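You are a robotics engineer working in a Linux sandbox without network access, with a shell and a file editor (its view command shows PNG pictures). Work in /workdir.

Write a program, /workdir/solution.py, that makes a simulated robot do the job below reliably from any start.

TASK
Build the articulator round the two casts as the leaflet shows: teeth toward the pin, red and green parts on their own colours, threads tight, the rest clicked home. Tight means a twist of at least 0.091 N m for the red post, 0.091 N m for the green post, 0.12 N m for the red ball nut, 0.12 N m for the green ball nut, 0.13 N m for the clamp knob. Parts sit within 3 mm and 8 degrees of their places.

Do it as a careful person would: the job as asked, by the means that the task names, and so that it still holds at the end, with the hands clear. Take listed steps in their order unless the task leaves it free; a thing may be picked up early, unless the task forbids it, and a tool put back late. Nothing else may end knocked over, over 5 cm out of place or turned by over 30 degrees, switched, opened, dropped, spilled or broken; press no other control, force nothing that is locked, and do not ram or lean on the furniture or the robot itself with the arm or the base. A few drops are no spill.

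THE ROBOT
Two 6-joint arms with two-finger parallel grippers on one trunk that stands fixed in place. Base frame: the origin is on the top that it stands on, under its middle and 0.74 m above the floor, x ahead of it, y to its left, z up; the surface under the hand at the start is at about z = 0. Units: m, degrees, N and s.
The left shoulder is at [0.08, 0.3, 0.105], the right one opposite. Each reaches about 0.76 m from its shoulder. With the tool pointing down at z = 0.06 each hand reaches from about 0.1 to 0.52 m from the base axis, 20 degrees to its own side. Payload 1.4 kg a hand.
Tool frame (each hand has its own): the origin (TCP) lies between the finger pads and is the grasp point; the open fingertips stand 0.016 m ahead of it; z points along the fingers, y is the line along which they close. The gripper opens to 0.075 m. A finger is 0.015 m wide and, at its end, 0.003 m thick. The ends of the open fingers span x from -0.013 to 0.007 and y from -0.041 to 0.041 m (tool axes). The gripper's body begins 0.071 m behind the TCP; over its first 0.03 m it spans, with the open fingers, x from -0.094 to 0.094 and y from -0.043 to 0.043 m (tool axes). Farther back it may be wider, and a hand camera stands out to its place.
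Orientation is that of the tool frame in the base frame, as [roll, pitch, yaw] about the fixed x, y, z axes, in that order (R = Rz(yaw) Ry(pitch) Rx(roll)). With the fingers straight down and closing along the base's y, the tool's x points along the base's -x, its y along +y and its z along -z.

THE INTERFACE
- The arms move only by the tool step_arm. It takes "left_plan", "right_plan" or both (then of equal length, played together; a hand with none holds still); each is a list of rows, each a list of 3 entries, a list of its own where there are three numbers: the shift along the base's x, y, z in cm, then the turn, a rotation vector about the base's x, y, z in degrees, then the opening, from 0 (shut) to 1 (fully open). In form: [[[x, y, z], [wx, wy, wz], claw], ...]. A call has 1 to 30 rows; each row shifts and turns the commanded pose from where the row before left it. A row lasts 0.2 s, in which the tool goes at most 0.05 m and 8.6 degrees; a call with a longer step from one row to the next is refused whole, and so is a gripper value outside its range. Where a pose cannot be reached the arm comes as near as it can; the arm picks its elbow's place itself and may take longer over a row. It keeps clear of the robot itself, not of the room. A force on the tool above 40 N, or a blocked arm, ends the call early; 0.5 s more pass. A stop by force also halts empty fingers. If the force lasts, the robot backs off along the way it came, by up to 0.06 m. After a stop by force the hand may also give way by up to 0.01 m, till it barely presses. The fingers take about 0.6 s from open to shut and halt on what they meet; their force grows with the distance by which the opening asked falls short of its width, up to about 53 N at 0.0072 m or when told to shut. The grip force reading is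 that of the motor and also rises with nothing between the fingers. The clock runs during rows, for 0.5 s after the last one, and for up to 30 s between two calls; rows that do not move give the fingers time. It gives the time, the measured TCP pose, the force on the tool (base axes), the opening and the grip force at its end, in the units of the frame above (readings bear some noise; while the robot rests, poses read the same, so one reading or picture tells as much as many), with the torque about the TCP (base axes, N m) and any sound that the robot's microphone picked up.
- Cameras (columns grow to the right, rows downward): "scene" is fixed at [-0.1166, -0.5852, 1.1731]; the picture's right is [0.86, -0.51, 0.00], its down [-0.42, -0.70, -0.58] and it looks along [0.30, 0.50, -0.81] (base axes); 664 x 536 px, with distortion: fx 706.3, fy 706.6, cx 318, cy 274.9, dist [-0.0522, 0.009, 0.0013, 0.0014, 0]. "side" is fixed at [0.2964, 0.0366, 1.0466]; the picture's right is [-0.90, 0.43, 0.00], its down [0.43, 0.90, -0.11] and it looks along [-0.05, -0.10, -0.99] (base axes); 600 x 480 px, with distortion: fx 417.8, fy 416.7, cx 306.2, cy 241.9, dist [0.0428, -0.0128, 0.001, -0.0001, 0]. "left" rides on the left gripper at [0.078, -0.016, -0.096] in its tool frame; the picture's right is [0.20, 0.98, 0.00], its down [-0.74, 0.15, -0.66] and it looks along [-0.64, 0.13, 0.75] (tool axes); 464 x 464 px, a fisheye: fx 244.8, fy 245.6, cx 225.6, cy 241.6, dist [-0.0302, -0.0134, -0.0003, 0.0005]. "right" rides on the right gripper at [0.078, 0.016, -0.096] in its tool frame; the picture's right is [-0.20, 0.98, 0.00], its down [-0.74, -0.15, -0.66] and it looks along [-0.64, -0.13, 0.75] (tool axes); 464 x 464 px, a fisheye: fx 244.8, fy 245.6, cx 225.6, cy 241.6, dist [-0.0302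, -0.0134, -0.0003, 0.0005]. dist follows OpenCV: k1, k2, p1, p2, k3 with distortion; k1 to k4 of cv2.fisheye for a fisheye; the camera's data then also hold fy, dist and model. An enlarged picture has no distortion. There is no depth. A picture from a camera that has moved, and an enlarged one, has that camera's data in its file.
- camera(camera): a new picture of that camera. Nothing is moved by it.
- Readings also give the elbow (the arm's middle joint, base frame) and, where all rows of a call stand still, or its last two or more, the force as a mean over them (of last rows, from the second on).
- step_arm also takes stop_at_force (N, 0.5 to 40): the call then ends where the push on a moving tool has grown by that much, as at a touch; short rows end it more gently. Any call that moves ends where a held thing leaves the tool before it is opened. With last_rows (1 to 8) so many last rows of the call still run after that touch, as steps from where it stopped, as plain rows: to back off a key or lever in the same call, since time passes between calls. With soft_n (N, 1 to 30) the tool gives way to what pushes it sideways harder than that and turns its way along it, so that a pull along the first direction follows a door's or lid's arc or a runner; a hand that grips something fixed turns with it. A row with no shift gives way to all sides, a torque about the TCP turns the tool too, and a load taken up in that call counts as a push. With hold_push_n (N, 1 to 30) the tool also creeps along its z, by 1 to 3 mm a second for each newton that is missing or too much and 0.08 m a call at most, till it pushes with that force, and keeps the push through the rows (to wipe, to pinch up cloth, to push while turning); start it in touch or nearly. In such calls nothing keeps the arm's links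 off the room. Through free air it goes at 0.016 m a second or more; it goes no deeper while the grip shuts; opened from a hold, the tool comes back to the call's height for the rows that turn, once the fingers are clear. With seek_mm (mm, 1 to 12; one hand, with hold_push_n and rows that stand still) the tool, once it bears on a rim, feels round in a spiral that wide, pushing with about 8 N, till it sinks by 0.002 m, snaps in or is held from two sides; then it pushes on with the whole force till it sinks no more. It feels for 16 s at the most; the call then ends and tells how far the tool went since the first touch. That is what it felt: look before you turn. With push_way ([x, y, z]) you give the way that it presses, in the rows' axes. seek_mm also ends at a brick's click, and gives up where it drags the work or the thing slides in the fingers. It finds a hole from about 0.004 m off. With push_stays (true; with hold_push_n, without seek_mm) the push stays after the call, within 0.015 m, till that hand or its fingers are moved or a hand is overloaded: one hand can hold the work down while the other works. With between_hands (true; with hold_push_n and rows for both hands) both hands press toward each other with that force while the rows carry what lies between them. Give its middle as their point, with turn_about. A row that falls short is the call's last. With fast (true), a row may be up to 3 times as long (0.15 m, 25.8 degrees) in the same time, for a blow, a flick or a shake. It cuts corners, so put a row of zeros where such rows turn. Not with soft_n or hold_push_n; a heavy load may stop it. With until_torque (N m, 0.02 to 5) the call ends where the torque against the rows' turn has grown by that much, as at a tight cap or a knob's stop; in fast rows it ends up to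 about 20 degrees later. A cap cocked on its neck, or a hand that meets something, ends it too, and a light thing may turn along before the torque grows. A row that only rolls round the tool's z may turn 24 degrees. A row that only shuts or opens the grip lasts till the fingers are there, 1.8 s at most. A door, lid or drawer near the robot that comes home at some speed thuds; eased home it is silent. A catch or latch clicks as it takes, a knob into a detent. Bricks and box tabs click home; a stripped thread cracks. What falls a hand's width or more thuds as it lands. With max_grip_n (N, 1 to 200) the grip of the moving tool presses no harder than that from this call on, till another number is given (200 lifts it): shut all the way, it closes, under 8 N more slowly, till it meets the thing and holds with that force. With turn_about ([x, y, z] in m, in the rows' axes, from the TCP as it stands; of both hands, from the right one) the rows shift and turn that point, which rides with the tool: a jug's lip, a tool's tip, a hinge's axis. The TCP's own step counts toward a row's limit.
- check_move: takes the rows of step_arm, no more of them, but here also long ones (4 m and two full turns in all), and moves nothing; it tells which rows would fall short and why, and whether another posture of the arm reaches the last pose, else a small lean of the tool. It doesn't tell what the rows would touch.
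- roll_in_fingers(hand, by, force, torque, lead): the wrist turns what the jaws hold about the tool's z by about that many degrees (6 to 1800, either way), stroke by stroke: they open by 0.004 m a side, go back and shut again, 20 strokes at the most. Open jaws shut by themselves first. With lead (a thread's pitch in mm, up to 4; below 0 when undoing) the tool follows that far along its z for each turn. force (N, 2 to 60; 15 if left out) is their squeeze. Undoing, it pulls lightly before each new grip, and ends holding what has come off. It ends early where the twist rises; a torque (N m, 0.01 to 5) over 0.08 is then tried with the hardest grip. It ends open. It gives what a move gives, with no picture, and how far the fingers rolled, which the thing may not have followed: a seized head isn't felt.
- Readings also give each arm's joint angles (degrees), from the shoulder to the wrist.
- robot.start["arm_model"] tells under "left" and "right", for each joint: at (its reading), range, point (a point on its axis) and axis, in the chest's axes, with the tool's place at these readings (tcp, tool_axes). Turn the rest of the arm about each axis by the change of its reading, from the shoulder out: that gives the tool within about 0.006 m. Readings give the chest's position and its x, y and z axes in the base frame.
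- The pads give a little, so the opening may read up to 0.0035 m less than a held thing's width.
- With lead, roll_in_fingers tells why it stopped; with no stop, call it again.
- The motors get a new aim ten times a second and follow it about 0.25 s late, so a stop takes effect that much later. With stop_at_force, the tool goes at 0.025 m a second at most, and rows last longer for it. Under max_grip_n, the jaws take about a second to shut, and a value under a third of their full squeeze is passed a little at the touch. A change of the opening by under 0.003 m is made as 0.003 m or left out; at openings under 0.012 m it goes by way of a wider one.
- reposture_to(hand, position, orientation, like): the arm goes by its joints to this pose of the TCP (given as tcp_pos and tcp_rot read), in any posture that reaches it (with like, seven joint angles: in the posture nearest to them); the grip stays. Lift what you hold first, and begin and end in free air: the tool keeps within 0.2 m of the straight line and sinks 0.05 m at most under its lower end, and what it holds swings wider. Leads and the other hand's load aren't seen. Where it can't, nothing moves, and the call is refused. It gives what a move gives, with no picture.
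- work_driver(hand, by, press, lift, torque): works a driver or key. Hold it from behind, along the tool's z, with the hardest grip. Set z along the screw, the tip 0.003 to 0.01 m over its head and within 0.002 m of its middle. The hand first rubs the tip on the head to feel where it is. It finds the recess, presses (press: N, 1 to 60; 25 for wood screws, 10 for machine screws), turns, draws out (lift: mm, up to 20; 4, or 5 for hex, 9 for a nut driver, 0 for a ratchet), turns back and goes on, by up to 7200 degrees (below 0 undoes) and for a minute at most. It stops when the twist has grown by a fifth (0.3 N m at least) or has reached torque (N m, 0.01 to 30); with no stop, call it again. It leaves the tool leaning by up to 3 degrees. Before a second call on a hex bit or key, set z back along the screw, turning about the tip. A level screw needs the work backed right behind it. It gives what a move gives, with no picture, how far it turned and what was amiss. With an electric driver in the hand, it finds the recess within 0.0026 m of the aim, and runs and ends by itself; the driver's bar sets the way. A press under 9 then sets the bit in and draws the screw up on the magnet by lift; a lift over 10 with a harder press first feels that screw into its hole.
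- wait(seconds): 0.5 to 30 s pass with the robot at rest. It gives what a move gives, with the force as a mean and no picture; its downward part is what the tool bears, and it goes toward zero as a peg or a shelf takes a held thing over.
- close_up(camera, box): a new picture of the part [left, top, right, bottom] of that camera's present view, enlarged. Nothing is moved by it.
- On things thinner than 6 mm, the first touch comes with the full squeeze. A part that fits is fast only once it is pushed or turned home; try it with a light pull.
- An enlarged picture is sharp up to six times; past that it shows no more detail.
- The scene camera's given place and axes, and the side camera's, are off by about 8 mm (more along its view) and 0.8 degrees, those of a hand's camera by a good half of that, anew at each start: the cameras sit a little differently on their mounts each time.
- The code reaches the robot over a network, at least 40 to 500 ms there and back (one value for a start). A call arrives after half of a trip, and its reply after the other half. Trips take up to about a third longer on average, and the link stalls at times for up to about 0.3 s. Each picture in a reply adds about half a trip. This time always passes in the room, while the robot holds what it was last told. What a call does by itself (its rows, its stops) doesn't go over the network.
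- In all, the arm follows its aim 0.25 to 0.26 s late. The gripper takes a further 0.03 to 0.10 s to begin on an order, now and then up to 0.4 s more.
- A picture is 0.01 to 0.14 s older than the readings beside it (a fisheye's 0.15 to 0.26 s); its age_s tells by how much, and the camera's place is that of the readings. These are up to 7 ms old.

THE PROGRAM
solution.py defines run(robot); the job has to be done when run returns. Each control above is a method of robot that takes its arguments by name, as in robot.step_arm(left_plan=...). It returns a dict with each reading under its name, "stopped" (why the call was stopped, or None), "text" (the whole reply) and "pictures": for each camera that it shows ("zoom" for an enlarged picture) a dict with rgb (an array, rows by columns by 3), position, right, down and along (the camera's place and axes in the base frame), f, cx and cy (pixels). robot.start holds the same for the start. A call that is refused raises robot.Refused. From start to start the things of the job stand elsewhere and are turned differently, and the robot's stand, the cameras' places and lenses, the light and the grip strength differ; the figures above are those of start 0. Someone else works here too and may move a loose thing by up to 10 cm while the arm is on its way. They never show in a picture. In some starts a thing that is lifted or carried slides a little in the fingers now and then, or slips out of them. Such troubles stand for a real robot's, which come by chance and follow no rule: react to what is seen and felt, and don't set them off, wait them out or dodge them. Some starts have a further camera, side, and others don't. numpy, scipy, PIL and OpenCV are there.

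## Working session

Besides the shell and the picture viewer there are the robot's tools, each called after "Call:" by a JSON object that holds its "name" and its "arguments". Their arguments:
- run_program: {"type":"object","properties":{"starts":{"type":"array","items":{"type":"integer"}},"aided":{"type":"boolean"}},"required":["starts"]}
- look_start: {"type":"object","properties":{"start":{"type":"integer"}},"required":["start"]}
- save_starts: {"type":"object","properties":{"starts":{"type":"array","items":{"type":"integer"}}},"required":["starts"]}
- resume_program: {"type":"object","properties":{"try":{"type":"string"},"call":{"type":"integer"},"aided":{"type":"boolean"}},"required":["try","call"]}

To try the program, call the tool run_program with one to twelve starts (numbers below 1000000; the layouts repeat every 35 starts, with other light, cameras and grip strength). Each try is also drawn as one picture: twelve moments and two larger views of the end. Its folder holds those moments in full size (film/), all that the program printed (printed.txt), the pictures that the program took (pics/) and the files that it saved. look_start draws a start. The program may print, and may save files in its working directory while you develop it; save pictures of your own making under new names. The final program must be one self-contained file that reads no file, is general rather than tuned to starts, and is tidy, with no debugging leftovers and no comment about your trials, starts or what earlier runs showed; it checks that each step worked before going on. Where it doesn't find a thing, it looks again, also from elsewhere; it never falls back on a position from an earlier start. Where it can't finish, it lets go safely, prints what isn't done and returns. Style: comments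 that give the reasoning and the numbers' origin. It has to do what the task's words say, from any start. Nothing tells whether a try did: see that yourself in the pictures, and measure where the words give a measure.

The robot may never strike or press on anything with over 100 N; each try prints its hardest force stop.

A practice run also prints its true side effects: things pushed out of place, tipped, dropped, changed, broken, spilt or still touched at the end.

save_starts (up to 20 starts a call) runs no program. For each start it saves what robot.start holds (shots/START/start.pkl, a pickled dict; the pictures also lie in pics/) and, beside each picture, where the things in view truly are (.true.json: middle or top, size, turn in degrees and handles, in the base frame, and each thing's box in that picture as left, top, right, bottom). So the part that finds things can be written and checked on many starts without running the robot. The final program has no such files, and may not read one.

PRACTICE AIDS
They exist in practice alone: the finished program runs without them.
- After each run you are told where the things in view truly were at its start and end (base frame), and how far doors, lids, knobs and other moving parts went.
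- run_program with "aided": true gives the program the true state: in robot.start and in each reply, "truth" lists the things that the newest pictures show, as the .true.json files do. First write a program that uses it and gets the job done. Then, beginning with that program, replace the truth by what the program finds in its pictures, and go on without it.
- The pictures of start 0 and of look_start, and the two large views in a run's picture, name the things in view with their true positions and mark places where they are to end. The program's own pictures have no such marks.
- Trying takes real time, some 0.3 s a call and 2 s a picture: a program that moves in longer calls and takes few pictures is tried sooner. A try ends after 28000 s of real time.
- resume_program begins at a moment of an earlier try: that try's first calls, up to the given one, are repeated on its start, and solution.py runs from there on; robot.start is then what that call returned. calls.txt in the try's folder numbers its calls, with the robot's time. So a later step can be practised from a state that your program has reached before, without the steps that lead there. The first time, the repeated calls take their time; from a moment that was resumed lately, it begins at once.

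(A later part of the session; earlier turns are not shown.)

```bash
cd /workdir; cat src/00_head* src/10_geom* src/20_kin* src/22_hand*
```

```text
"""Builds the dental articulator of the leaflet with two soft arms."""
import contextlib
import itertools
import math
from collections import namedtuple

import cv2
import numpy as np
from scipy import ndimage
from scipy.spatial import ConvexHull
from scipy.spatial.distance import cdist
from scipy.spatial.transform import Rotation

MM = 0.001
DEG = math.pi / 180
X, Y, Z = np.eye(3)


class Setback(Exception):
    """A step did not work out, and is to be tried again from a new look."""


# ======================================================================================
# Poses. A pose is a 4 x 4 matrix; lengths are metres and angles radians.
# ======================================================================================

def unit(v):
    v = np.asarray(v, float)
    return v / np.maximum(np.linalg.norm(v, axis=-1, keepdims=True), 1e-12)


def rot(vector):
    """Rotation matrix of a rotation vector, or a stack of them."""
    vector = np.array(vector, float)
    if vector.ndim == 1:
        return cv2.Rodrigues(vector)[0]
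    return Rotation.from_rotvec(vector.reshape(-1, 3)).as_matrix().reshape(vector.shape + (3,))


def rotvec(matrix):
    return Rotation.from_matrix(matrix[:3, :3]).as_rotvec()


def pose(place=(0, 0, 0), rotation=np.eye(3)):
    T = np.zeros(np.broadcast_shapes(np.shape(place)[:-1], np.shape(rotation)[:-2]) + (4, 4))
    T[..., :3, :3], T[..., :3, 3], T[..., 3, 3] = rotation, place, 1
    return T


def inv(T):
    return pose(-T[:3, :3].T @ T[:3, 3], T[:3, :3].T)


def apply(T, points):
    """The points as placed by T; a stack of poses gives a stack of point lists."""
    return np.asarray(points, float) @ np.swapaxes(T[..., :3, :3], -1, -2) + (
        T[:3, 3] if T.ndim == 2 else T[..., None, :3, 3])


def shifted(T, shift):
    return pose(T[..., :3, 3] + shift, T[..., :3, :3])


def nudged(T, step):
    """T shifted by step[:3] and turned about its own origin by step[3:], both in outer axes."""
    return pose(T[:3, 3] + step[:3], rot(step[3:]) @ T[:3, :3])


def difference(A, B):
    """The step that nudges B onto A."""
    return np.r_[A[:3, 3] - B[:3, 3], rotvec(A[:3, :3] @ B[:3, :3].T)]


def angle_between(a, b):
    return math.atan2(np.linalg.norm(np.cross(a, b)), np.dot(a, b))


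def swing(a, b):
    """The smallest rotation that takes direction a to direction b."""
    axis = np.cross(a, b)
    if np.linalg.norm(axis) < 1e-9:
        axis = np.cross(a, X if abs(a[0]) < 0.9 else Y)
    return rot(unit(axis) * angle_between(a, b))


def yaw_of(T):
    return math.atan2(T[1, 0], T[0, 0])


def wrapped(angle):
    return (angle + math.pi) % (2 * math.pi) - math.pi


# ======================================================================================
# Arm geometry, worked out from the joint axes in robot.start["arm_model"]. The left arm is the
# mirror image of the right one, so its joints 1, 5 and 6 are counted the other way round here.
# ======================================================================================

SIDES = ("left", "right")
ARM_BASE = {"left": np.array([0.06, 0.3, 0.105]), "right": np.array([0.06, -0.3, 0.105])}
SHOULDER_OUT, UPPER_ARM, FOREARM, WRIST = 0.02, 0.264, 0.25224, 0.074
FOREARM_KINK = 13.76 * DEG
TCP_FROM_WRIST = np.array([0.044, 0.0, 0.1663])        # the fingers stand beside the roll axis
JOINT_LOW = np.array([-148, -88, 2, -88, -88, -118]) * DEG
JOINT_HIGH = np.array([148, 118, 175, 88, 88, 118]) * DEG
TOOL_DOWN = np.diag([-1.0, 1.0, -1.0])


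def link_frames(side, q):
    """Poses of the upper arm, forearm, wrist link, wrist centre and tool, also for a stack of q."""
    q1, q2, q3, q4, q5, q6 = np.moveaxis(q, -1, 0)[..., None]
    turn = rot(Z * q1)
    place = ARM_BASE[side] + SHOULDER_OUT * turn[..., 0]
    frames = []
    for lean, length in ((q2, UPPER_ARM), (q2 + q3 - FOREARM_KINK, FOREARM), (q2 + q3 + q4, WRIST)):
        axes = turn @ rot(Y * lean)
        frames.append(pose(place, axes))
        place = place + axes[..., 2] * length
    axes = axes @ rot(X * q5)
    frames.append(pose(place, axes))
    axes = axes @ rot(Z * q6)
    return frames + [pose(place + axes @ TCP_FROM_WRIST, axes)]


def forward(side, q):
    return link_frames(side, q)[-1]


def jacobian(side, q):
    """Shift and turn of the TCP for a turn of each joint."""
    upper, fore, wrist, centre, tool = link_frames(side, q)
    points = np.array([ARM_BASE[side]] + [T[:3, 3] for T in (upper, fore, wrist, centre, centre)])
    axes = np.array([Z, upper[:3, 1], upper[:3, 1], upper[:3, 1], centre[:3, 0], centre[:3, 2]])
    return np.vstack([np.cross(axes, tool[:3, 3] - points).T, axes.T])


def inverse(side, T):
    """Joint angles (elbow up) for one tool pose or a stack of them; NaN beyond the arm's length."""
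    R = T[..., :3, :3]
    w = T[..., :3, 3] - R @ TCP_FROM_WRIST - ARM_BASE[side]
    q1 = np.arctan2(w[..., 1], w[..., 0])
    c, s = np.cos(q1)[..., None], np.sin(q1)[..., None]
    out, across = c * R[..., 0, :] + s * R[..., 1, :], c * R[..., 1, :] - s * R[..., 0, :]
    lean = np.arctan2(out[..., 2], R[..., 2, 2]) % (2 * math.pi)
    r = np.hypot(w[..., 0], w[..., 1]) - SHOULDER_OUT - WRIST * np.sin(lean)
    h = w[..., 2] - WRIST * np.cos(lean)
    with np.errstate(invalid="ignore"):
        bend = np.arccos((r * r + h * h - UPPER_ARM ** 2 - FOREARM ** 2) / (2 * UPPER_ARM * FOREARM))
    q2 = np.arctan2(r, h) - np.arctan2(FOREARM * np.sin(bend), UPPER_ARM + FOREARM * np.cos(bend))
    q3 = bend + FOREARM_KINK
    return np.stack([q1, q2, q3, lean - q2 - q3, -np.arcsin(np.clip(across[..., 2], -1, 1)),
                     np.arctan2(across[..., 0], across[..., 1])], -1)


def joint_room(q):
    """How far the tightest joint is from its end; negative for a pose out of reach."""
    return np.nan_to_num(np.minimum(q - JOINT_LOW, JOINT_HIGH - q).min(-1), nan=-1.0)


def inverse_leaning(side, T):
    """As inverse(), but the tool leans outward where the wrist cannot bend so far, as happens high up."""
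    for _ in range(5):
        q = inverse(side, T)
        excess = np.nan_to_num(np.maximum(q[..., 3:4] - 82 * DEG, 0), nan=10 * DEG)
        axis = np.cross(unit((T[..., :3, 3] - ARM_BASE[side]) * (1, 1, 0)), Z)
        T = pose(T[..., :3, 3], rot(axis * 0.7 * excess) @ T[..., :3, :3])
    return inverse(side, T)


def weight_torques(q):
    """What the arm's weight asks of joints 2 to 4 (N m). The masses (1.4, 1.0 and 1.45 kg) are guesses
    from the links' sizes; only their ratios matter."""
    upper, fore, hand = np.sin([q[1], q[1] + q[2] - FOREARM_KINK, q[1] + q[2] + q[3]])
    fourth = 1.45 * 0.09 * hand
    third = fourth + (0.13 + 1.45 * FOREARM) * fore
    return 9.81 * np.array([third + (1.4 * 0.13 + 2.45 * UPPER_ARM) * upper, third, fourth])



# The robot's bulk, as spheres (x, y, z, radius), measured in the fixed cameras' pictures. The big ones
# have a few millimetres to spare, since a degree of error moves them more than it does the fingertips.

# Sections of a finger in mm: tool z, its inner and outer face from the gripping plane, and its heel in x.
FINGER_SECTIONS = np.array([(16, 0, 2.75, -4.5), (2.5, 0, 5.15, -16.8), (-11.3, 0.85, 7.65, -29.3),
                            (-39, 2.5, 19.2, -54.6), (-53, 3.4, 25, -95)])
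FINGER_FRONT = 6.5
TIP = np.array([0.001, 0.0, 0.016])                     # the middle between the fingertips, in tool axes


def blade_spheres():
    spheres = []
    for z in (14.6, 12, 8.5, 4, -2, -9, -17, -26, -36, -47):
        inner, outer, heel = (np.interp(-z, -FINGER_SECTIONS[:, 0], FINGER_SECTIONS[:, k]) for k in (1, 2, 3))
        radius = (outer - inner) / 2
        spheres += [(x, inner + radius, z, radius) for x in np.linspace(heel + radius, FINGER_FRONT - radius, 4)]
    return np.array(spheres + [(x, 14, -60, 14) for x in (-83, -63, -43, -23, -3)]) * MM


BLADE_SPHERES = blade_spheres()
PALM_SPHERES = np.array([(x, y, -78, 16) for x in (-83, -63, -43, -23, -3) for y in (-34, -11, 11, 34)]
                        + [(-44, 0, z, 34) for z in (-105, -130, -166)]) * MM


def placed(T, spheres):
    centres = apply(T, spheres[..., :3])
    return np.concatenate([centres, np.broadcast_to(spheres[..., 3:], centres.shape[:-1] + (1,))], -1)


def gap_between(spheres, others):
    """The least gap from each of a stack of sphere lists to one other list."""
    flat = spheres.reshape(-1, 4)
    gaps = (cdist(flat[:, :3], others[:, :3]) - others[:, 3]).min(1) - flat[:, 3]
    return gaps.reshape(spheres.shape[:-1]).min(-1)


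def finger_spheres(opening):
    """Both blades in tool axes, for one opening or a stack of them."""
    blade = BLADE_SPHERES + np.multiply.outer(opening, (0, 0.5, 0, 0))[..., None, :]
    return np.concatenate([blade, blade * (1, -1, 1, 1)], -2)


def hand_spheres(side):
    """The palm and the camera in tool axes."""
    way = 1 if side == "right" else -1
    camera = np.array([(85, 16 * way, -105, 23)] + [(x, x / 6 * way, x * 0.3 - 131, 11) for x in (0, 20, 40, 60)]) * MM
    return np.vstack([PALM_SPHERES, camera])


LINK_SPHERES = [np.linspace((0, 0, 0, 0.04), (0, 0, UPPER_ARM, 0.047), 7),
                np.linspace((-0.058, 0, 0.014, 0.045), (0, 0, FOREARM, 0.04), 7),
                np.array([(0, 0, 0.037, 0.04), (-0.03, 0, WRIST, 0.042), (-0.058, 0, WRIST, 0.042)])]


def link_spheres(side, q):
    """Upper arm, forearm and wrist link, with the motor that stands out from it, in base axes."""
    return np.concatenate([placed(T, spheres) for T, spheres in zip(link_frames(side, q), LINK_SPHERES)], -2)


# The mast between the arms, and the arms' feet with their plates.
STAND_SPHERES = np.array([(-0.33 * z, 0, z, 0.05 if z < 0.1 else 0.03) for z in np.arange(0.02, 0.9, 0.03)]
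                         + [(0.06, y, z, 0.05) for y in (-0.3, 0.3) for z in (0.02, 0.06, 0.1)])
PLATE_SPHERES = np.array([(x, y + d, 0, 0.022) for x in (0.035, 0.06, 0.085) for y in (-0.3, 0.3)
                          for d in np.linspace(-0.085, 0.085, 7)])
```

```bash
cd /workdir; cat src/30_shape* src/32_parts*
```

```text
# ======================================================================================
# Shapes: edges to look for in pictures, and convex pieces that hide things and collide.
# ======================================================================================

# Colour classes. NONE stands for whatever lies behind a part, ANY for a surface of no fixed look.
NONE, ANY, BLUE, RED, GREEN, ORANGE, YELLOW, WOOD, BLACK, WHITE, STEEL = range(11)
# Hue, its half width (degrees) and the least saturation of the painted classes, from close-ups.
PAINTS = {BLUE: (213, 24, 0.17), RED: (358, 16, 0.30), GREEN: (138, 32, 0.25),
          ORANGE: (19, 11, 0.33), YELLOW: (46, 12, 0.28), WOOD: (30, 14, 0.17)}
EDGE_STEP = 1.0                                         # mm between two samples of an edge


def mirrored(half):
    """A whole outline, anticlockwise, from its right half listed front to back."""
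    return list(half) + [(-x, y) for x, y in reversed(half)]


def octagon(half_x, half_y, cut):
    return mirrored([(half_x - cut, -half_y), (half_x, cut - half_y), (half_x, half_y - cut),
                     (half_x - cut, half_y)])


def circle(radius, count):
    angles = np.arange(count) * 2 * math.pi / count
    return radius * np.c_[np.cos(angles), np.sin(angles)]


def at_height(outline, z):
    return np.c_[np.asarray(outline, float), np.full(len(outline), z)]


class Shape:
    """Built in millimetres by the methods below, then turned to metres by finish()."""

    def __init__(self):
        self.points, self.tangents = [], []
        self.cones, self.balls = [], []                 # their outlines depend on the viewpoint
        self.corners, self.colours = [], []             # one entry for each convex piece

    def piece(self, corners, colour):
        self.corners.append(np.asarray(corners, float))
        self.colours.append(colour)

    def edge(self, a, b):
        length = np.linalg.norm(b - a)
        count = max(1, round(length / EDGE_STEP))
        self.points.append(a + np.outer((np.arange(count) + 0.5) / count, b - a))
        self.tangents.append(np.tile((b - a) / length, (count, 1)))

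    def loop(self, corners):
        for a, b in zip(corners, np.roll(corners, -1, 0)):
            self.edge(a, b)

    def ring(self, radius, z, at=(0, 0)):
        around = circle(1, max(12, round(2 * math.pi * radius / EDGE_STEP)))
        self.points.append(at_height(around * radius + at, z))
        self.tangents.append(at_height(around[:, ::-1] * (-1, 1), 0))

    def slab(self, outline, low, high, colour, convex=None, top=None):
        """An upright prism. convex lists corner numbers that cut a hollow outline into convex
        pieces; top is the outline of the upper face where the walls lean."""
        under, over = at_height(outline, low), at_height(outline if top is None else top, high)
        self.loop(under)
        self.loop(over)
        for a, b in zip(under, over):
            self.edge(a, b)
        for numbers in convex or [list(range(len(outline)))]:
            self.piece(np.r_[under[numbers], over[numbers]], colour)

    def lathe(self, profile, colour, at=(0, 0)):
        """A convex solid of revolution through the (radius, z) points of profile."""
        for radius, z in profile:
            self.ring(radius, z, at)
        self.cones += [(*at, *a, *b) for a, b in zip(profile, profile[1:])]
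        sides = 20 if max(radius for radius, _ in profile) > 5 else 10
        self.piece(np.vstack([at_height(circle(radius, sides) + at, z) for radius, z in profile]), colour)

    def peg(self, radius, low, high, at=(0, 0), colour=STEEL, chamfer=1.0):
        self.lathe([(radius, low), (radius, high - chamfer), (radius - chamfer, high)], colour, at)

    def ball(self, radius, z, colour):
        self.balls.append((0, 0, z, radius))
        self.piece(np.vstack([at_height(circle(radius * math.cos(a), 12), z + radius * math.sin(a))
                              for a in np.radians([-75, -45, -15, 15, 45, 75])]), colour)

    def spot(self, radius, z, at=(0, 0), colour=ANY):
        """A painted disc or the mouth of a hole in a level face."""
        self.ring(radius, z, at)
        self.piece(np.vstack([at_height(circle(radius, 12) + at, z + d) for d in (-0.05, 0.05)]), colour)

    def include(self, other, shift):
        """Adds a finished shape, shifted by so many metres."""
        x, y, z = shift
        self.points.append((other.points + shift) / MM)
        self.tangents.append(other.tangents)
        self.cones += list((other.cones + (x, y, 0, z, 0, z)) / MM)
        self.balls += list((other.balls + (x, y, z, 0)) / MM)
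        for corners, colour in zip(other.corners, other.colours):
            self.piece((corners + shift) / MM, colour)

    def finish(self):
        self.points = np.vstack(self.points) * MM
        self.tangents = np.vstack(self.tangents)
        self.cones = np.reshape(self.cones, (-1, 6)) * MM
        self.balls = np.reshape(self.balls, (-1, 4)) * MM
        self.corners = [corners * MM for corners in self.corners]
        self.colours = np.array(self.colours)
        planes = []
        for corners in self.corners:
            faces = ConvexHull(corners).equations
            planes.append(faces[np.unique(faces.round(5) + 0.0, axis=0, return_index=True)[1]])
        self.planes = np.vstack(planes).astype(np.float32)
        self.first_plane = np.cumsum([0] + [len(p) for p in planes[:-1]])
        everything = np.vstack(self.corners)
        self.hull = everything[ConvexHull(everything).vertices]
        self.low, self.high = everything.min(0), everything.max(0)
        self.middle = (self.low + self.high) / 2
        self.radius = np.linalg.norm(self.hull - self.middle, axis=1).max()
        edges = self.outline(X)[0]
        edges = edges[np.unique((edges / (8 * MM)).round(), axis=0, return_index=True)[1]]
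        self.spheres = np.c_[edges, np.full(len(edges), 2 * MM)]   # stand for it while it is carried
        return self

    def middle_of(self, colour):
        corners = np.vstack([corners for corners, own in zip(self.corners, self.colours) if own == colour])
        return (corners.min(0) + corners.max(0)) / 2

    def outline(self, eye):
        """Points and directions of all edges, with the limbs of round pieces as seen from eye."""
        points, tangents = [self.points], [self.tangents]
        for x, y, r0, z0, r1, z1 in self.cones:
            slope = (r1 - r0) / (z1 - z0)
            cosine = (r0 + slope * (eye[2] - z0)) / max(math.hypot(eye[0] - x, eye[1] - y), 1e-9)
            count = round(abs(z1 - z0) / (EDGE_STEP * MM))
            if abs(cosine) < 1 and count > 1:
                for sign in (-1, 1):
                    angle = math.atan2(eye[1] - y, eye[0] - x) + sign * math.acos(cosine)
                    c, s = math.cos(angle), math.sin(angle)
                    a, b = np.array([[x + r0 * c, y + r0 * s, z0], [x + r1 * c, y + r1 * s, z1]])
                    points.append(a + np.outer((np.arange(count) + 0.5) / count, b - a))
                    tangents.append(np.tile(unit(b - a), (count, 1)))
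        for *centre, radius in self.balls:
            sight = eye - centre
            sine = radius / np.linalg.norm(sight)
            axes, around = swing(Z, unit(sight)), circle(1, 36)
            points.append(centre + radius * at_height(around * math.sqrt(1 - sine ** 2), sine) @ axes.T)
            tangents.append(at_height(around[:, ::-1] * (-1, 1), 0) @ axes.T)
        return np.vstack(points), np.vstack(tangents)

    def cast(self, eye, rays):
        """For each ray eye + t * ray, the t at which it first meets the shape (or inf), and the piece."""
        closing = self.planes[:, :3] @ rays.T.astype(np.float32)
        closing[closing == 0] = 1e-12
        t = -(self.planes[:, :3] @ eye + self.planes[:, 3]).astype(np.float32)[:, None] / closing
        enter = np.maximum.reduceat(np.where(closing < 0, t, -np.inf), self.first_plane)
        leave = np.minimum.reduceat(np.where(closing > 0, t, np.inf), self.first_plane)
        enter[(enter >= leave) | (enter < 0)] = np.inf
        return enter.min(0), enter.argmin(0)

    def distance(self, points):
        """Signed distance of points from the shape; it errs on the near side beyond corners."""
        heights = self.planes[:, :3] @ points.T.astype(np.float32) + self.planes[:, 3:]
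        return np.maximum.reduceat(heights, self.first_plane).min(0)


# The parts, measured in enlarged pictures by fitting these very shapes to their edges. Each has z up as
# it sits in the articulator, its origin in its lowest face, x toward green and y toward the hinge.

T_SHAPE = [[0, 1, 2, 7, 8, 9], [2, 3, 4, 5, 6, 7]]      # the two convex pieces of a frame's outline
CAST_OUTLINE = mirrored([(10, -27), (23.3, -17.3), (29.7, -3.3), (29.7, 21), (23.2, 27)])


def lower_frame():
    s = Shape()
    s.slab(mirrored([(16, -80), (36, -30), (36, 28), (64, 40), (64, 70)]), 3.4, 15.5, BLUE, convex=T_SHAPE)
    for x, colour in ((-1, RED), (1, GREEN)):
        s.spot(11.5, 15.5, (50 * x, 56), colour)
        s.peg(3, 15.5, 27, (50 * x, 56))
        s.peg(2.5, 15.5, 23, (21 * x, 0))
    s.peg(4, 15.5, 21.7, (0, -64), chamfer=1.5)
    return s.finish()


def post(colour):
    s = Shape()
    s.lathe([(8, 0), (8, 61.4), (7.4, 62)], colour)
    s.peg(3, 62, 79)
    s.spot(3.3, 0)
    return s.finish()


def cross_bar():
    s = Shape()
    s.slab(octagon(62, 9.9, 4.9), 0, 7.8, STEEL)
    for x in (-50, 50):
        s.spot(3.5, 7.8, (x, 0))
    return s.finish()


def ball_nut(colour):
    s = Shape()
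    s.lathe([(8.8, 0), (8.8, 11), (7.9, 12)], colour)
    s.ball(6, 18.4, STEEL)
    s.spot(3.1, 0)
    return s.finish()


def black_plate():
    s = Shape()
    s.slab(octagon(29, 25, 8), 0, 7.9, BLACK)
    s.slab(octagon(10, 14, 2.8), 7.9, 13, BLACK, top=octagon(8.8, 12.8, 2.8))
    for x in (-21, 21):
        s.spot(3.1, 7.9, (x, 0))
    return s.finish()


def pin_table():
    s = Shape()
    s.lathe([(14, 1.8), (14, 9.3), (13.4, 9.9)], WHITE)
    s.piece(np.vstack([at_height(circle(11, 12), z) for z in (0, 1.8)]), ANY)
    s.spot(4.5, 0)
    return s.finish()


def horseshoe(s, colour, foot, shoulder, crown):
    """Gum and teeth. Only the foot of the gum is a crisp edge."""
    gum = ([(0, -25), (13.5, -21.5), (23, -11), (28.7, 5), (28.7, 23)],
           [(0, -5.5), (3, -5.5), (6, -5.5), (13, 7), (17, 24.5)])
    teeth = ([(0, -20), (11, -17), (19, -8), (24, 4), (25, 16)], [(0, -16), (8, -13), (14, -6), (18, 5), (19, 17)])
    for side in (-1, 1):
        for k in range(4):
            s.piece(np.vstack([at_height(np.multiply(line[k:k + 2], (side, 1)), z)
                               for lines, z in ((gum, foot), (gum, shoulder), (teeth, crown)) for line in lines]), colour)
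    return at_height(mirrored(gum[0] + gum[1][::-1])[:-1], foot)


def lower_cast():
    s = Shape()
    s.slab(CAST_OUTLINE, 0, 10.5, WHITE)
    s.loop(np.delete(horseshoe(s, YELLOW, 10.5, 19, 32.5), 9, 0))
    return s.finish()


def upper_cast():
    s = Shape()
    s.slab(CAST_OUTLINE, 22.8, 36.7, WHITE)
    s.slab(octagon(9.8, 14.2, 2.5), 36.7, 42, WHITE, top=octagon(8.8, 13.1, 2.5))
    horseshoe(s, BLUE, 22.8, 13, 0)
    return s.finish()


def orange_plate():
    s = Shape()
    s.slab(octagon(29, 25, 7.9), 0, 7.9, ORANGE)
    s.peg(3, 7.9, 30)
    s.peg(2.5, 7.9, 15, (0, -17))
    return s.finish()


def upper_frame():
    s = Shape()
    s.slab(mirrored([(11, -75), (20, -26), (20, 28), (64, 42), (64, 70)]), 0, 12.9, BLUE, convex=T_SHAPE)
    for x in (-50, 50):
        s.peg(4, 12.9, 18.8, (x, 56), chamfer=1.5)
    s.peg(2.5, 12.9, 19.8, (0, 46))
    for radius, y in ((3.5, 0), (3, -17), (4.4, -64)):
        s.spot(radius, 12.9, (0, y))
    return s.finish()


def guide_pin():
    s = Shape()
    s.lathe([(1, 0), (3, 4), (3, 89.2)], STEEL)
    s.lathe([(6.9, 89.2), (6.9, 103)], YELLOW)
    return s.finish()


def clamp_knob():
    s = Shape()
    s.lathe([(12.8, 0.8), (12.8, 12.3), (11.5, 14)], BLACK)
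    s.spot(3.1, 0)
    return s.finish()


def support_pin():
    s = Shape()
    s.lathe([(6, 0), (6, 32)], STEEL)
    s.lathe([(6.5, 32), (6.5, 37.2), (3.9, 40.2)], BLACK)
    s.spot(3.3, 0)
    return s.finish()


def joint_cap():
    s = Shape()
    s.lathe([(11, 0), (11, 8.2), (8.5, 10.8)], YELLOW)
    s.spot(4.6, 0)
    return s.finish()


def rack():
    """The loose board that the posts and the guide pin stand in; the red post is at its origin."""
    s = Shape()
    s.slab(np.add(octagon(101.8, 44, 4), (84.3, -24.4)), 0, 10, WOOD)
    s.slab(np.add(octagon(11, 11, 3), (168, 0)), 10, 40.5, WOOD)
    s.lathe([(2.2, 10), (2.2, 18)], WOOD, (126, 0))
    return s.finish()


def finger(way):
    """In tool axes, with its gripping face at y = 0 and its back toward way times y."""
    s = Shape()
    sections = [np.array([[FINGER_FRONT, inner, z], [FINGER_FRONT, outer, z], [heel, outer, z], [heel, inner, z]])
                * (1, way, 1) for z, inner, outer, heel in FINGER_SECTIONS]
    s.loop(sections[0])
    for a, b in zip(sections, sections[1:]):
        s.piece(np.r_[a, b], BLACK)
        for k in (0, 1) if b is sections[-1] else (0, 1, 3):
            s.edge(a[k], b[k])
    return s.finish()
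```

```bash
cd /workdir; cat src/36_belief* src/38_kit* src/44_camera*
```

```text
# ======================================================================================
# What is believed about the arms, the cameras and the parts: one extended Kalman filter. The
# readings are off by degrees, so every picture of a part also calibrates the arm that took it.
# A twist is (speed at the base origin, turn), so that a point p moves by speed + turn x p.
# ======================================================================================

def skew(v):
    return np.array([[0, -v[2], v[1]], [v[2], 0, -v[0]], [-v[1], v[0], 0]])


def twist_from_step(T):
    """Turns a step of pose T, as nudged() takes it, into a twist."""
    matrix = np.eye(6)
    matrix[:3, 3:] = skew(T[:3, 3])
    return matrix


class Node:
    """A pose within its parent's."""

    def __init__(self, value, parent=None):
        self.value, self.parent = value, parent

    @property
    def T(self):
        return self.value if self.parent is None else self.parent.T @ self.value

    def changed(self, value, step):
        return nudged(value, step)

    def twists(self):
        """The twist that each of its own unknowns gives it."""
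        outer = np.eye(3) if self.parent is None else self.parent.T[:3, :3]
        return twist_from_step(self.T) @ np.kron(np.eye(2), outer)


class Body(Node):
    def __init__(self, shape, value, parent=None):
        super().__init__(value, parent)
        self.shape = shape


class Wrist(Node):
    """The true tool pose of an arm. Its unknowns are six joint offsets, six amounts of play, and
    how far joints 2 to 4 sag under the arm's weight (radians per N m)."""

    # The offsets are the task's "2 to 6 degrees"; play and sag were measured against a fixed part.
    PLAY = np.array([0.16, 0.1, 0.12, 0.1, 0.1, 0.16]) * DEG
    SPREAD = np.r_[np.array([1.2, 1.2, 1.5, 2.0, 1.5, 3.0]) * DEG, PLAY, np.array([0.1, 0.25, 0.4]) * DEG]
    USUAL_TORQUES = (7.0, 4.7, 0.0)                     # over the middle of the bench

    def __init__(self, side, reading):
        super().__init__(np.r_[np.zeros(12), np.array([0.05, 0.3, 0.3]) * DEG])
        self.side, self.reading = side, reading
        self.cache = None, None, None

    def error(self, reading):
        """True joint angles less the read ones."""
        error = self.value[:6] + self.value[6:12]
        error[1:4] += self.value[12:] * (weight_torques(reading) - self.USUAL_TORQUES)
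        return error

    @property
    def q(self):
        return self.reading + self.error(self.reading)

    @property
    def T(self):
        if self.cache[0] is not self.value or self.cache[1] is not self.reading:
            self.cache = self.value, self.reading, forward(self.side, self.q)
        return self.cache[2]

    def changed(self, value, step):
        return value + step

    def twists(self):
        joints = twist_from_step(self.T) @ jacobian(self.side, self.q)
        return np.c_[joints, joints, joints[:, 1:4] * (weight_torques(self.reading) - self.USUAL_TORQUES)]


class Belief:
    """Evidence is first proposed, which moves the nodes, and then either accepted or rejected."""

    def __init__(self):
        self.slots, self.covariance = {}, np.zeros((0, 0))
        self.before = self.step = self.after = None

    def add(self, node, spread):
        """Takes a node in, or forgets all that was known of it; spread are standard deviations."""
        if node not in self.slots:
            count = len(self.covariance)
            self.slots[node] = slice(count, count + len(spread))
            self.covariance = np.pad(self.covariance, (0, len(spread)))
        self.covariance[self.slots[node]] = self.covariance[:, self.slots[node]] = 0
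        self.loosen(node, spread)

    def loosen(self, node, spread):
        spread = np.asarray(spread, float)
        self.covariance[self.slots[node], self.slots[node]] += np.diag(spread ** 2) if spread.ndim == 1 else spread

    def twists(self, node):
        """The twist that each unknown gives a node."""
        matrix = np.zeros((6, len(self.covariance)))
        while node is not None:
            if node in self.slots:
                matrix[:, self.slots[node]] = node.twists()
            node = node.parent
        return matrix

    def doubt(self, node, against=None, point=None):
        """Covariance of the shift (at point) and turn of a node as seen from another."""
        rows = np.linalg.inv(twist_from_step(node.T if point is None else pose(point))) @ (
            self.twists(node) - self.twists(against))
        return rows @ self.covariance @ rows.T

    def hand_over(self, node, parent):
        """Gives a node another parent, leaving it where it is."""
        relative, T = self.twists(node) - self.twists(parent), node.T
        node.parent, node.value = parent, T if parent is None else inv(parent.T) @ T
        change = np.eye(len(self.covariance))
        change[self.slots[node]] = np.linalg.solve(node.twists(), relative)
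        self.covariance = change @ self.covariance @ change.T

    def move_arm(self, wrist, reading):
        """A joint that has turned by a degree or so has taken up its play anew."""
        kept = np.exp(-np.abs(reading - wrist.reading) / (1.0 * DEG) - 0.03)
        scale = np.ones(len(self.covariance))
        scale[self.slots[wrist]][6:12] = kept
        self.covariance *= np.outer(scale, scale)
        drift = 0.15 * DEG * np.sqrt(np.abs(reading - wrist.reading))   # for all that this model leaves out
        self.loosen(wrist, np.r_[drift, wrist.PLAY * np.sqrt(1 - kept ** 2), np.zeros(3)])
        wrist.value, wrist.reading = wrist.value * scale[self.slots[wrist]], reading

    def propose(self, evidence):
        """One Gauss-Newton step. Each item of evidence holds the rows that make a measured quantity
        of the unknowns, its information matrix, and that matrix times what the quantity lacks."""
        count = len(self.covariance)
        if self.before is None:
            self.before, self.step = {node: node.value for node in self.slots}, np.zeros(count)
        information, pull = np.zeros((count, count)), np.zeros(count)
        for rows, weight, lack in evidence:
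            information += rows.T @ weight @ rows
            pull += rows.T @ lack
        used = np.flatnonzero(information.any(0))
        information, reach = information[np.ix_(used, used)], self.covariance[:, used]
        gain = reach @ np.linalg.inv(np.eye(len(used)) + information @ reach[used])
        self.step = gain @ (pull[used] + information @ self.step[used])
        self.after = gain @ information, reach
        for node, slot in self.slots.items():
            if self.step[slot].any() or node.value is not self.before[node]:
                node.value = node.changed(self.before[node], self.step[slot])

    def surprise(self):
        """By how many standard deviations the proposal moves the unknown that it moves most."""
        return np.abs(self.step / np.sqrt(np.diag(self.covariance) + 1e-14)).max()

    def accept(self):
        covariance = self.covariance - self.after[0] @ self.after[1].T
        self.covariance, self.before = (covariance + covariance.T) / 2, None

    def reject(self):
        for node, value in (self.before or {}).items():
            node.value = value
        self.before = None

    def state(self, node, point, direction, lack, spread, against=None):
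        """Accepts as known that a point of a node lies farther along a direction by lack."""
        row = np.r_[direction, np.cross(point, direction)] @ (self.twists(node) - self.twists(against))
        self.propose([(row[None], np.array([[spread ** -2.0]]), np.array([lack * spread ** -2.0]))])
        self.accept()



# ======================================================================================
# The kit: where each part belongs, how it may lie about, and where it can be held.
# ======================================================================================

ROUND = 24                                              # a round part is tried in so many spins


def leaning(degrees):
    """Which way is up, in the axes of a part that has fallen over by an angle about its x."""
    return rot(X * degrees * DEG) @ Z


Grips = namedtuple("Grips", "pose width price")


def grips_at(sites, is_round):
    """The tool poses, in a part's axes, that hold it at the sites: from every side round the line of
    closing and to several depths. Deep holds at the first site are the cheapest."""
    grips = []
    for number, (point, line, width, (least, most)) in enumerate(sites):
        for angle, flip in itertools.product(np.arange(-180, 180, 7.5), (0,) if is_round else (0, 180)):
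            axes = swing(Y, line) @ rot(Y * angle * DEG) @ TOOL_DOWN @ rot(Z * flip * DEG)
            for depth in np.linspace(least, most, 1 + min(5, round((most - least) / 1.3))):
                grips.append((pose(np.multiply(point, MM) + axes @ (Z * depth * MM - TIP), axes), width * MM,
                              0.3 * number + math.exp((least - depth) / 3)))
    return Grips(*map(np.array, zip(*grips))) if grips else None


class Part(Body):
    """Lengths are given in millimetres.

    seat: its place in the lower frame, and the part that carries it.
    spins: how many turns about z leave it the same.
    rests: which way may be up when it lies about, the usual ways first; rare ones follow after None.
    grips: the point between the pads, the line of closing, the width, and the range of how far the
        fingertips may pass that point.
    travel: how far it goes down from first meeting a peg to its seat; thread: how much of that is screwed.
    layings: the ways, besides the first of rests, that it may be set down for a new grip.
    loose: it neither screws nor clicks, but is held by later parts.
    """

    def __init__(self, name, shape, colour, seat, on=None, spins=1, rests=(0,), grips=(), travel=0, thread=0,
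                 layings=(), loose=False):
        super().__init__(shape, pose(0.27 * X))         # till it is seen, the search for it begins mid-bench
        self.name, self.colour, self.on, self.spins, self.loose = name, colour, on, spins, loose
        self.seat, self.stages, self.thread = pose(np.multiply(seat, MM)), np.ravel(travel) * MM, thread * MM
        self.travel = self.stages[0]
        self.usual = list(rests).index(None) if None in rests else len(rests)
        self.rests = [leaning(rest) if np.isscalar(rest) else rest for rest in rests if rest is not None]
        self.layings = [(self.rests[0], 0.0)] + [(leaning(angle), 1.0) for angle in layings]
        self.grips = grips_at(grips, spins == ROUND)
        self.small = shape.radius < 0.025 or spins == ROUND   # such a one often lies on top of another
        self.score, self.home, self.clicked = 0.0, False, False
        self.penalty = 0.0                              # added to the price of holds that have failed
        self.duds = []                                  # where it seemed to be, but was not from close by

    def resting(self, up, yaws):
        """Its poses with that way up and its middle over the origin, one for each of the yaws."""
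        rotation = swing(up, Z) if up[2] > -0.999 else rot(X * math.pi)
        place = -rotation @ self.shape.middle
        place[2] = -(self.shape.hull @ up).min()
        return pose(rotation=rot(np.outer(yaws, Z))) @ pose(place, rotation)


def kit():
    """The parts in the order of the leaflet."""
    disc = (0, 38, None, 180, 90, 142)
    frame = Part("lower frame", lower_frame(), BLUE, (0, 0, 0))
    posts = [Part(name + " post", post(colour), colour, (x, 56, 16), frame, ROUND, (0, None, 90),
                  [((0, 0, 50), Y, 16, (4, 17))], travel=11, thread=4, layings=(90,))
             for name, colour, x in (("red", RED, -50), ("green", GREEN, 50))]
    bar = Part("cross bar", cross_bar(), STEEL, (0, 56, 78), frame, 2, (0, None, 90),
               [((x, 0, 3.9), Y, 19.8, (0, 3)) for x in (0, -25, 25)], travel=17, loose=True)
    nuts = [Part(name + " ball nut", ball_nut(colour), colour, (x, 56, 86), on, ROUND, (90, 108, 0),
                 [((0, 0, 6.5), Y, 17.7, (1.5, 8))], travel=9, thread=6)
            for name, colour, x, on in (("red", RED, -50, posts[0]), ("green", GREEN, 50, posts[1]))]
    plate_grips = [((0, 0, 4), X, 58, (0, 12)), ((0, 0, 4), Y, 50, (0, 12))]
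    black = Part("black plate", black_plate(), BLACK, (0, 0, 16), frame, 2, (0, None, 180, 90), plate_grips, travel=7)
    table = Part("pin table", pin_table(), WHITE, (0, -64, 16), frame, ROUND, disc,
                 [((0, 0, 5.5), Y, 28, (1.5, 8))], travel=6, layings=(90, 97))
    lower = Part("lower cast", lower_cast(), YELLOW, (0, 0, 24), black, 1, (0, None, 180, -90),
                 [((0, 5, 5.2), X, 59.4, (1.5, 12)), ((0, 0, 5.2), Y, 54, (1.5, 12))], travel=5)
    upper = Part("upper cast", upper_cast(), WHITE, (0, 0, 56.5), lower, 1, (0, None, 180, -90),
                 [((0, 5, 30), X, 59.4, (3, 12)), ((0, 0, 30), Y, 54, (3, 12))], travel=5)
    orange = Part("orange plate", orange_plate(), ORANGE, (0, 0, 93.5), upper, 1, (0, None, 139, -139, 90),
                  plate_grips, travel=5)
    top = Part("upper frame", upper_frame(), BLUE, (0, 0, 101.5), orange, 1, (0, None, 180, -90),
               [((0, 15, 6.5), X, 40, (1.5, 12))], travel=(22, 9))
    pin = Part("guide pin", guide_pin(), YELLOW, (0, -64, 26), top, ROUND, (0, None, -87),
               [((0, 0, 96), Y, 13.8, (3, 8))], travel=(89, 60, 30))
    knob = Part("clamp knob", clamp_knob(), BLACK, (0, 0, 114.5), orange, ROUND, disc,
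                [((0, 0, 6.5), Y, 25.6, (1.5, 8))], travel=9, thread=4, layings=(90, 97))
    support = Part("support pin", support_pin(), BLACK, (0, 46, 114.5), top, ROUND, (90, None, 0),
                   [((0, 0, 22), Y, 12, (1.5, 12))], travel=7)
    caps = [Part("joint cap", joint_cap(), YELLOW, (x, 56, 114.5), top, ROUND, (0, 38, 180, None, 90, 142),
                 [((0, 0, 4.5), Y, 22, (0, 8))], travel=6, layings=(90, 97)) for x in (-50, 50)]
    return [frame, *posts, bar, *nuts, black, table, lower, upper, orange, top, pin, knob, support, *caps]


def picture_pose(picture):
    u, _, v = np.linalg.svd(np.c_[picture["right"], picture["down"], picture["along"]])
    return pose(picture["position"], u @ v)


class Camera(Node):
    """Takes enlarged pictures, which have no distortion, of given places. Its own pose is what a single
    picture is off by from the mount: the readings' noise, and the arm's creep since they were taken."""

    JITTER = np.repeat([0.5 * MM, 0.1 * DEG], 3)

    def __init__(self, robot, belief, name, wrist=None):
        picture = robot.start["pictures"][name]
        T = picture_pose(picture)
        self.mount = Node(T if wrist is None else inv(forward(name, wrist.reading)) @ T, wrist)
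        super().__init__(np.eye(4), self.mount)
        self.robot, self.belief, self.name, self.wrist, self.lens = robot, belief, name, wrist, picture
        # The task puts a fixed camera 8 mm and 0.8 degrees off, and a hand's by a good half of that.
        belief.add(self.mount, np.repeat([8 * MM, 0.8 * DEG], 3) * (1.0 if wrist is None else 0.6))
        self.size = np.array(picture["rgb"].shape[1::-1])
        self.neutral = neutral_colour(picture["rgb"])

    def pixels(self, flat):
        """Where the whole picture shows the directions (x, y, 1), to a pixel or two."""
        lens, radius = self.lens, np.maximum(np.linalg.norm(flat, axis=-1, keepdims=True), 1e-9)
        bent = np.arctan(radius) if lens.get("model") == "fisheye" else radius
        k1, k2 = lens.get("dist", (0, 0))[:2]
        return (lens["cx"], lens["cy"]) + lens["f"] * flat / radius * bent * (1 + k1 * bent ** 2 + k2 * bent ** 4)

    def sees(self, points, border=8):
        local = apply(inv(self.T), points)
        pixels = self.pixels(local[..., :2] / np.maximum(local[..., 2:], 1e-3))
        return (local[..., 2] > 0.02) & ((pixels > border) & (pixels < self.size - border)).all(-1)

    def look(self, points, margin=0.0):
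        """An enlarged picture of those of the points that are in view, or None."""
        self.value = np.eye(4)
        self.belief.add(self, self.JITTER)
        points = np.reshape(points, (-1, 3))
        local = apply(inv(self.T), points[self.sees(points, 0)])
        if not len(local):
            return None
        flat, room = local[:, :2] / local[:, 2:], margin / local[:, 2:]
        low, high = (flat - room).min(0), (flat + room).max(0)
        half = self.size * max(((high - low) / self.size).max(), 1 / (6 * self.lens["f"])) / 2
        # The picture is the rectangle round the box's straightened corners, so the box is the one
        # that fits inside the corners of the rectangle that is wanted.
        corners = self.pixels((low + high) / 2 + half * np.array([[[-1, -1], [1, -1]], [[-1, 1], [1, 1]]]))
        box = np.r_[np.maximum([corners[:, 0, 0].max(), corners[0, :, 1].max()], 0),
                    np.minimum([corners[:, 1, 0].min(), corners[1, :, 1].min()], self.size - 1)].round()
        if (box[2:] - box[:2]).min() < 12:
            return None
        picture = self.robot.close_up(camera=self.name, box=box.astype(int).tolist())["pictures"]["zoom"]
        # Flutes and threads, which the shapes leave out, would show at more than 4 pixels to the millimetre.
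        share = min(1.0, 4 / MM * local[:, 2].mean() / picture["f"])
        rgb = cv2.resize(picture["rgb"].astype(np.float32), None, fx=share, fy=share, interpolation=cv2.INTER_AREA)
        return View(rgb, picture["f"] * share, np.add((picture["cx"], picture["cy"]), 0.5) * share - 0.5, self, self.neutral)
```

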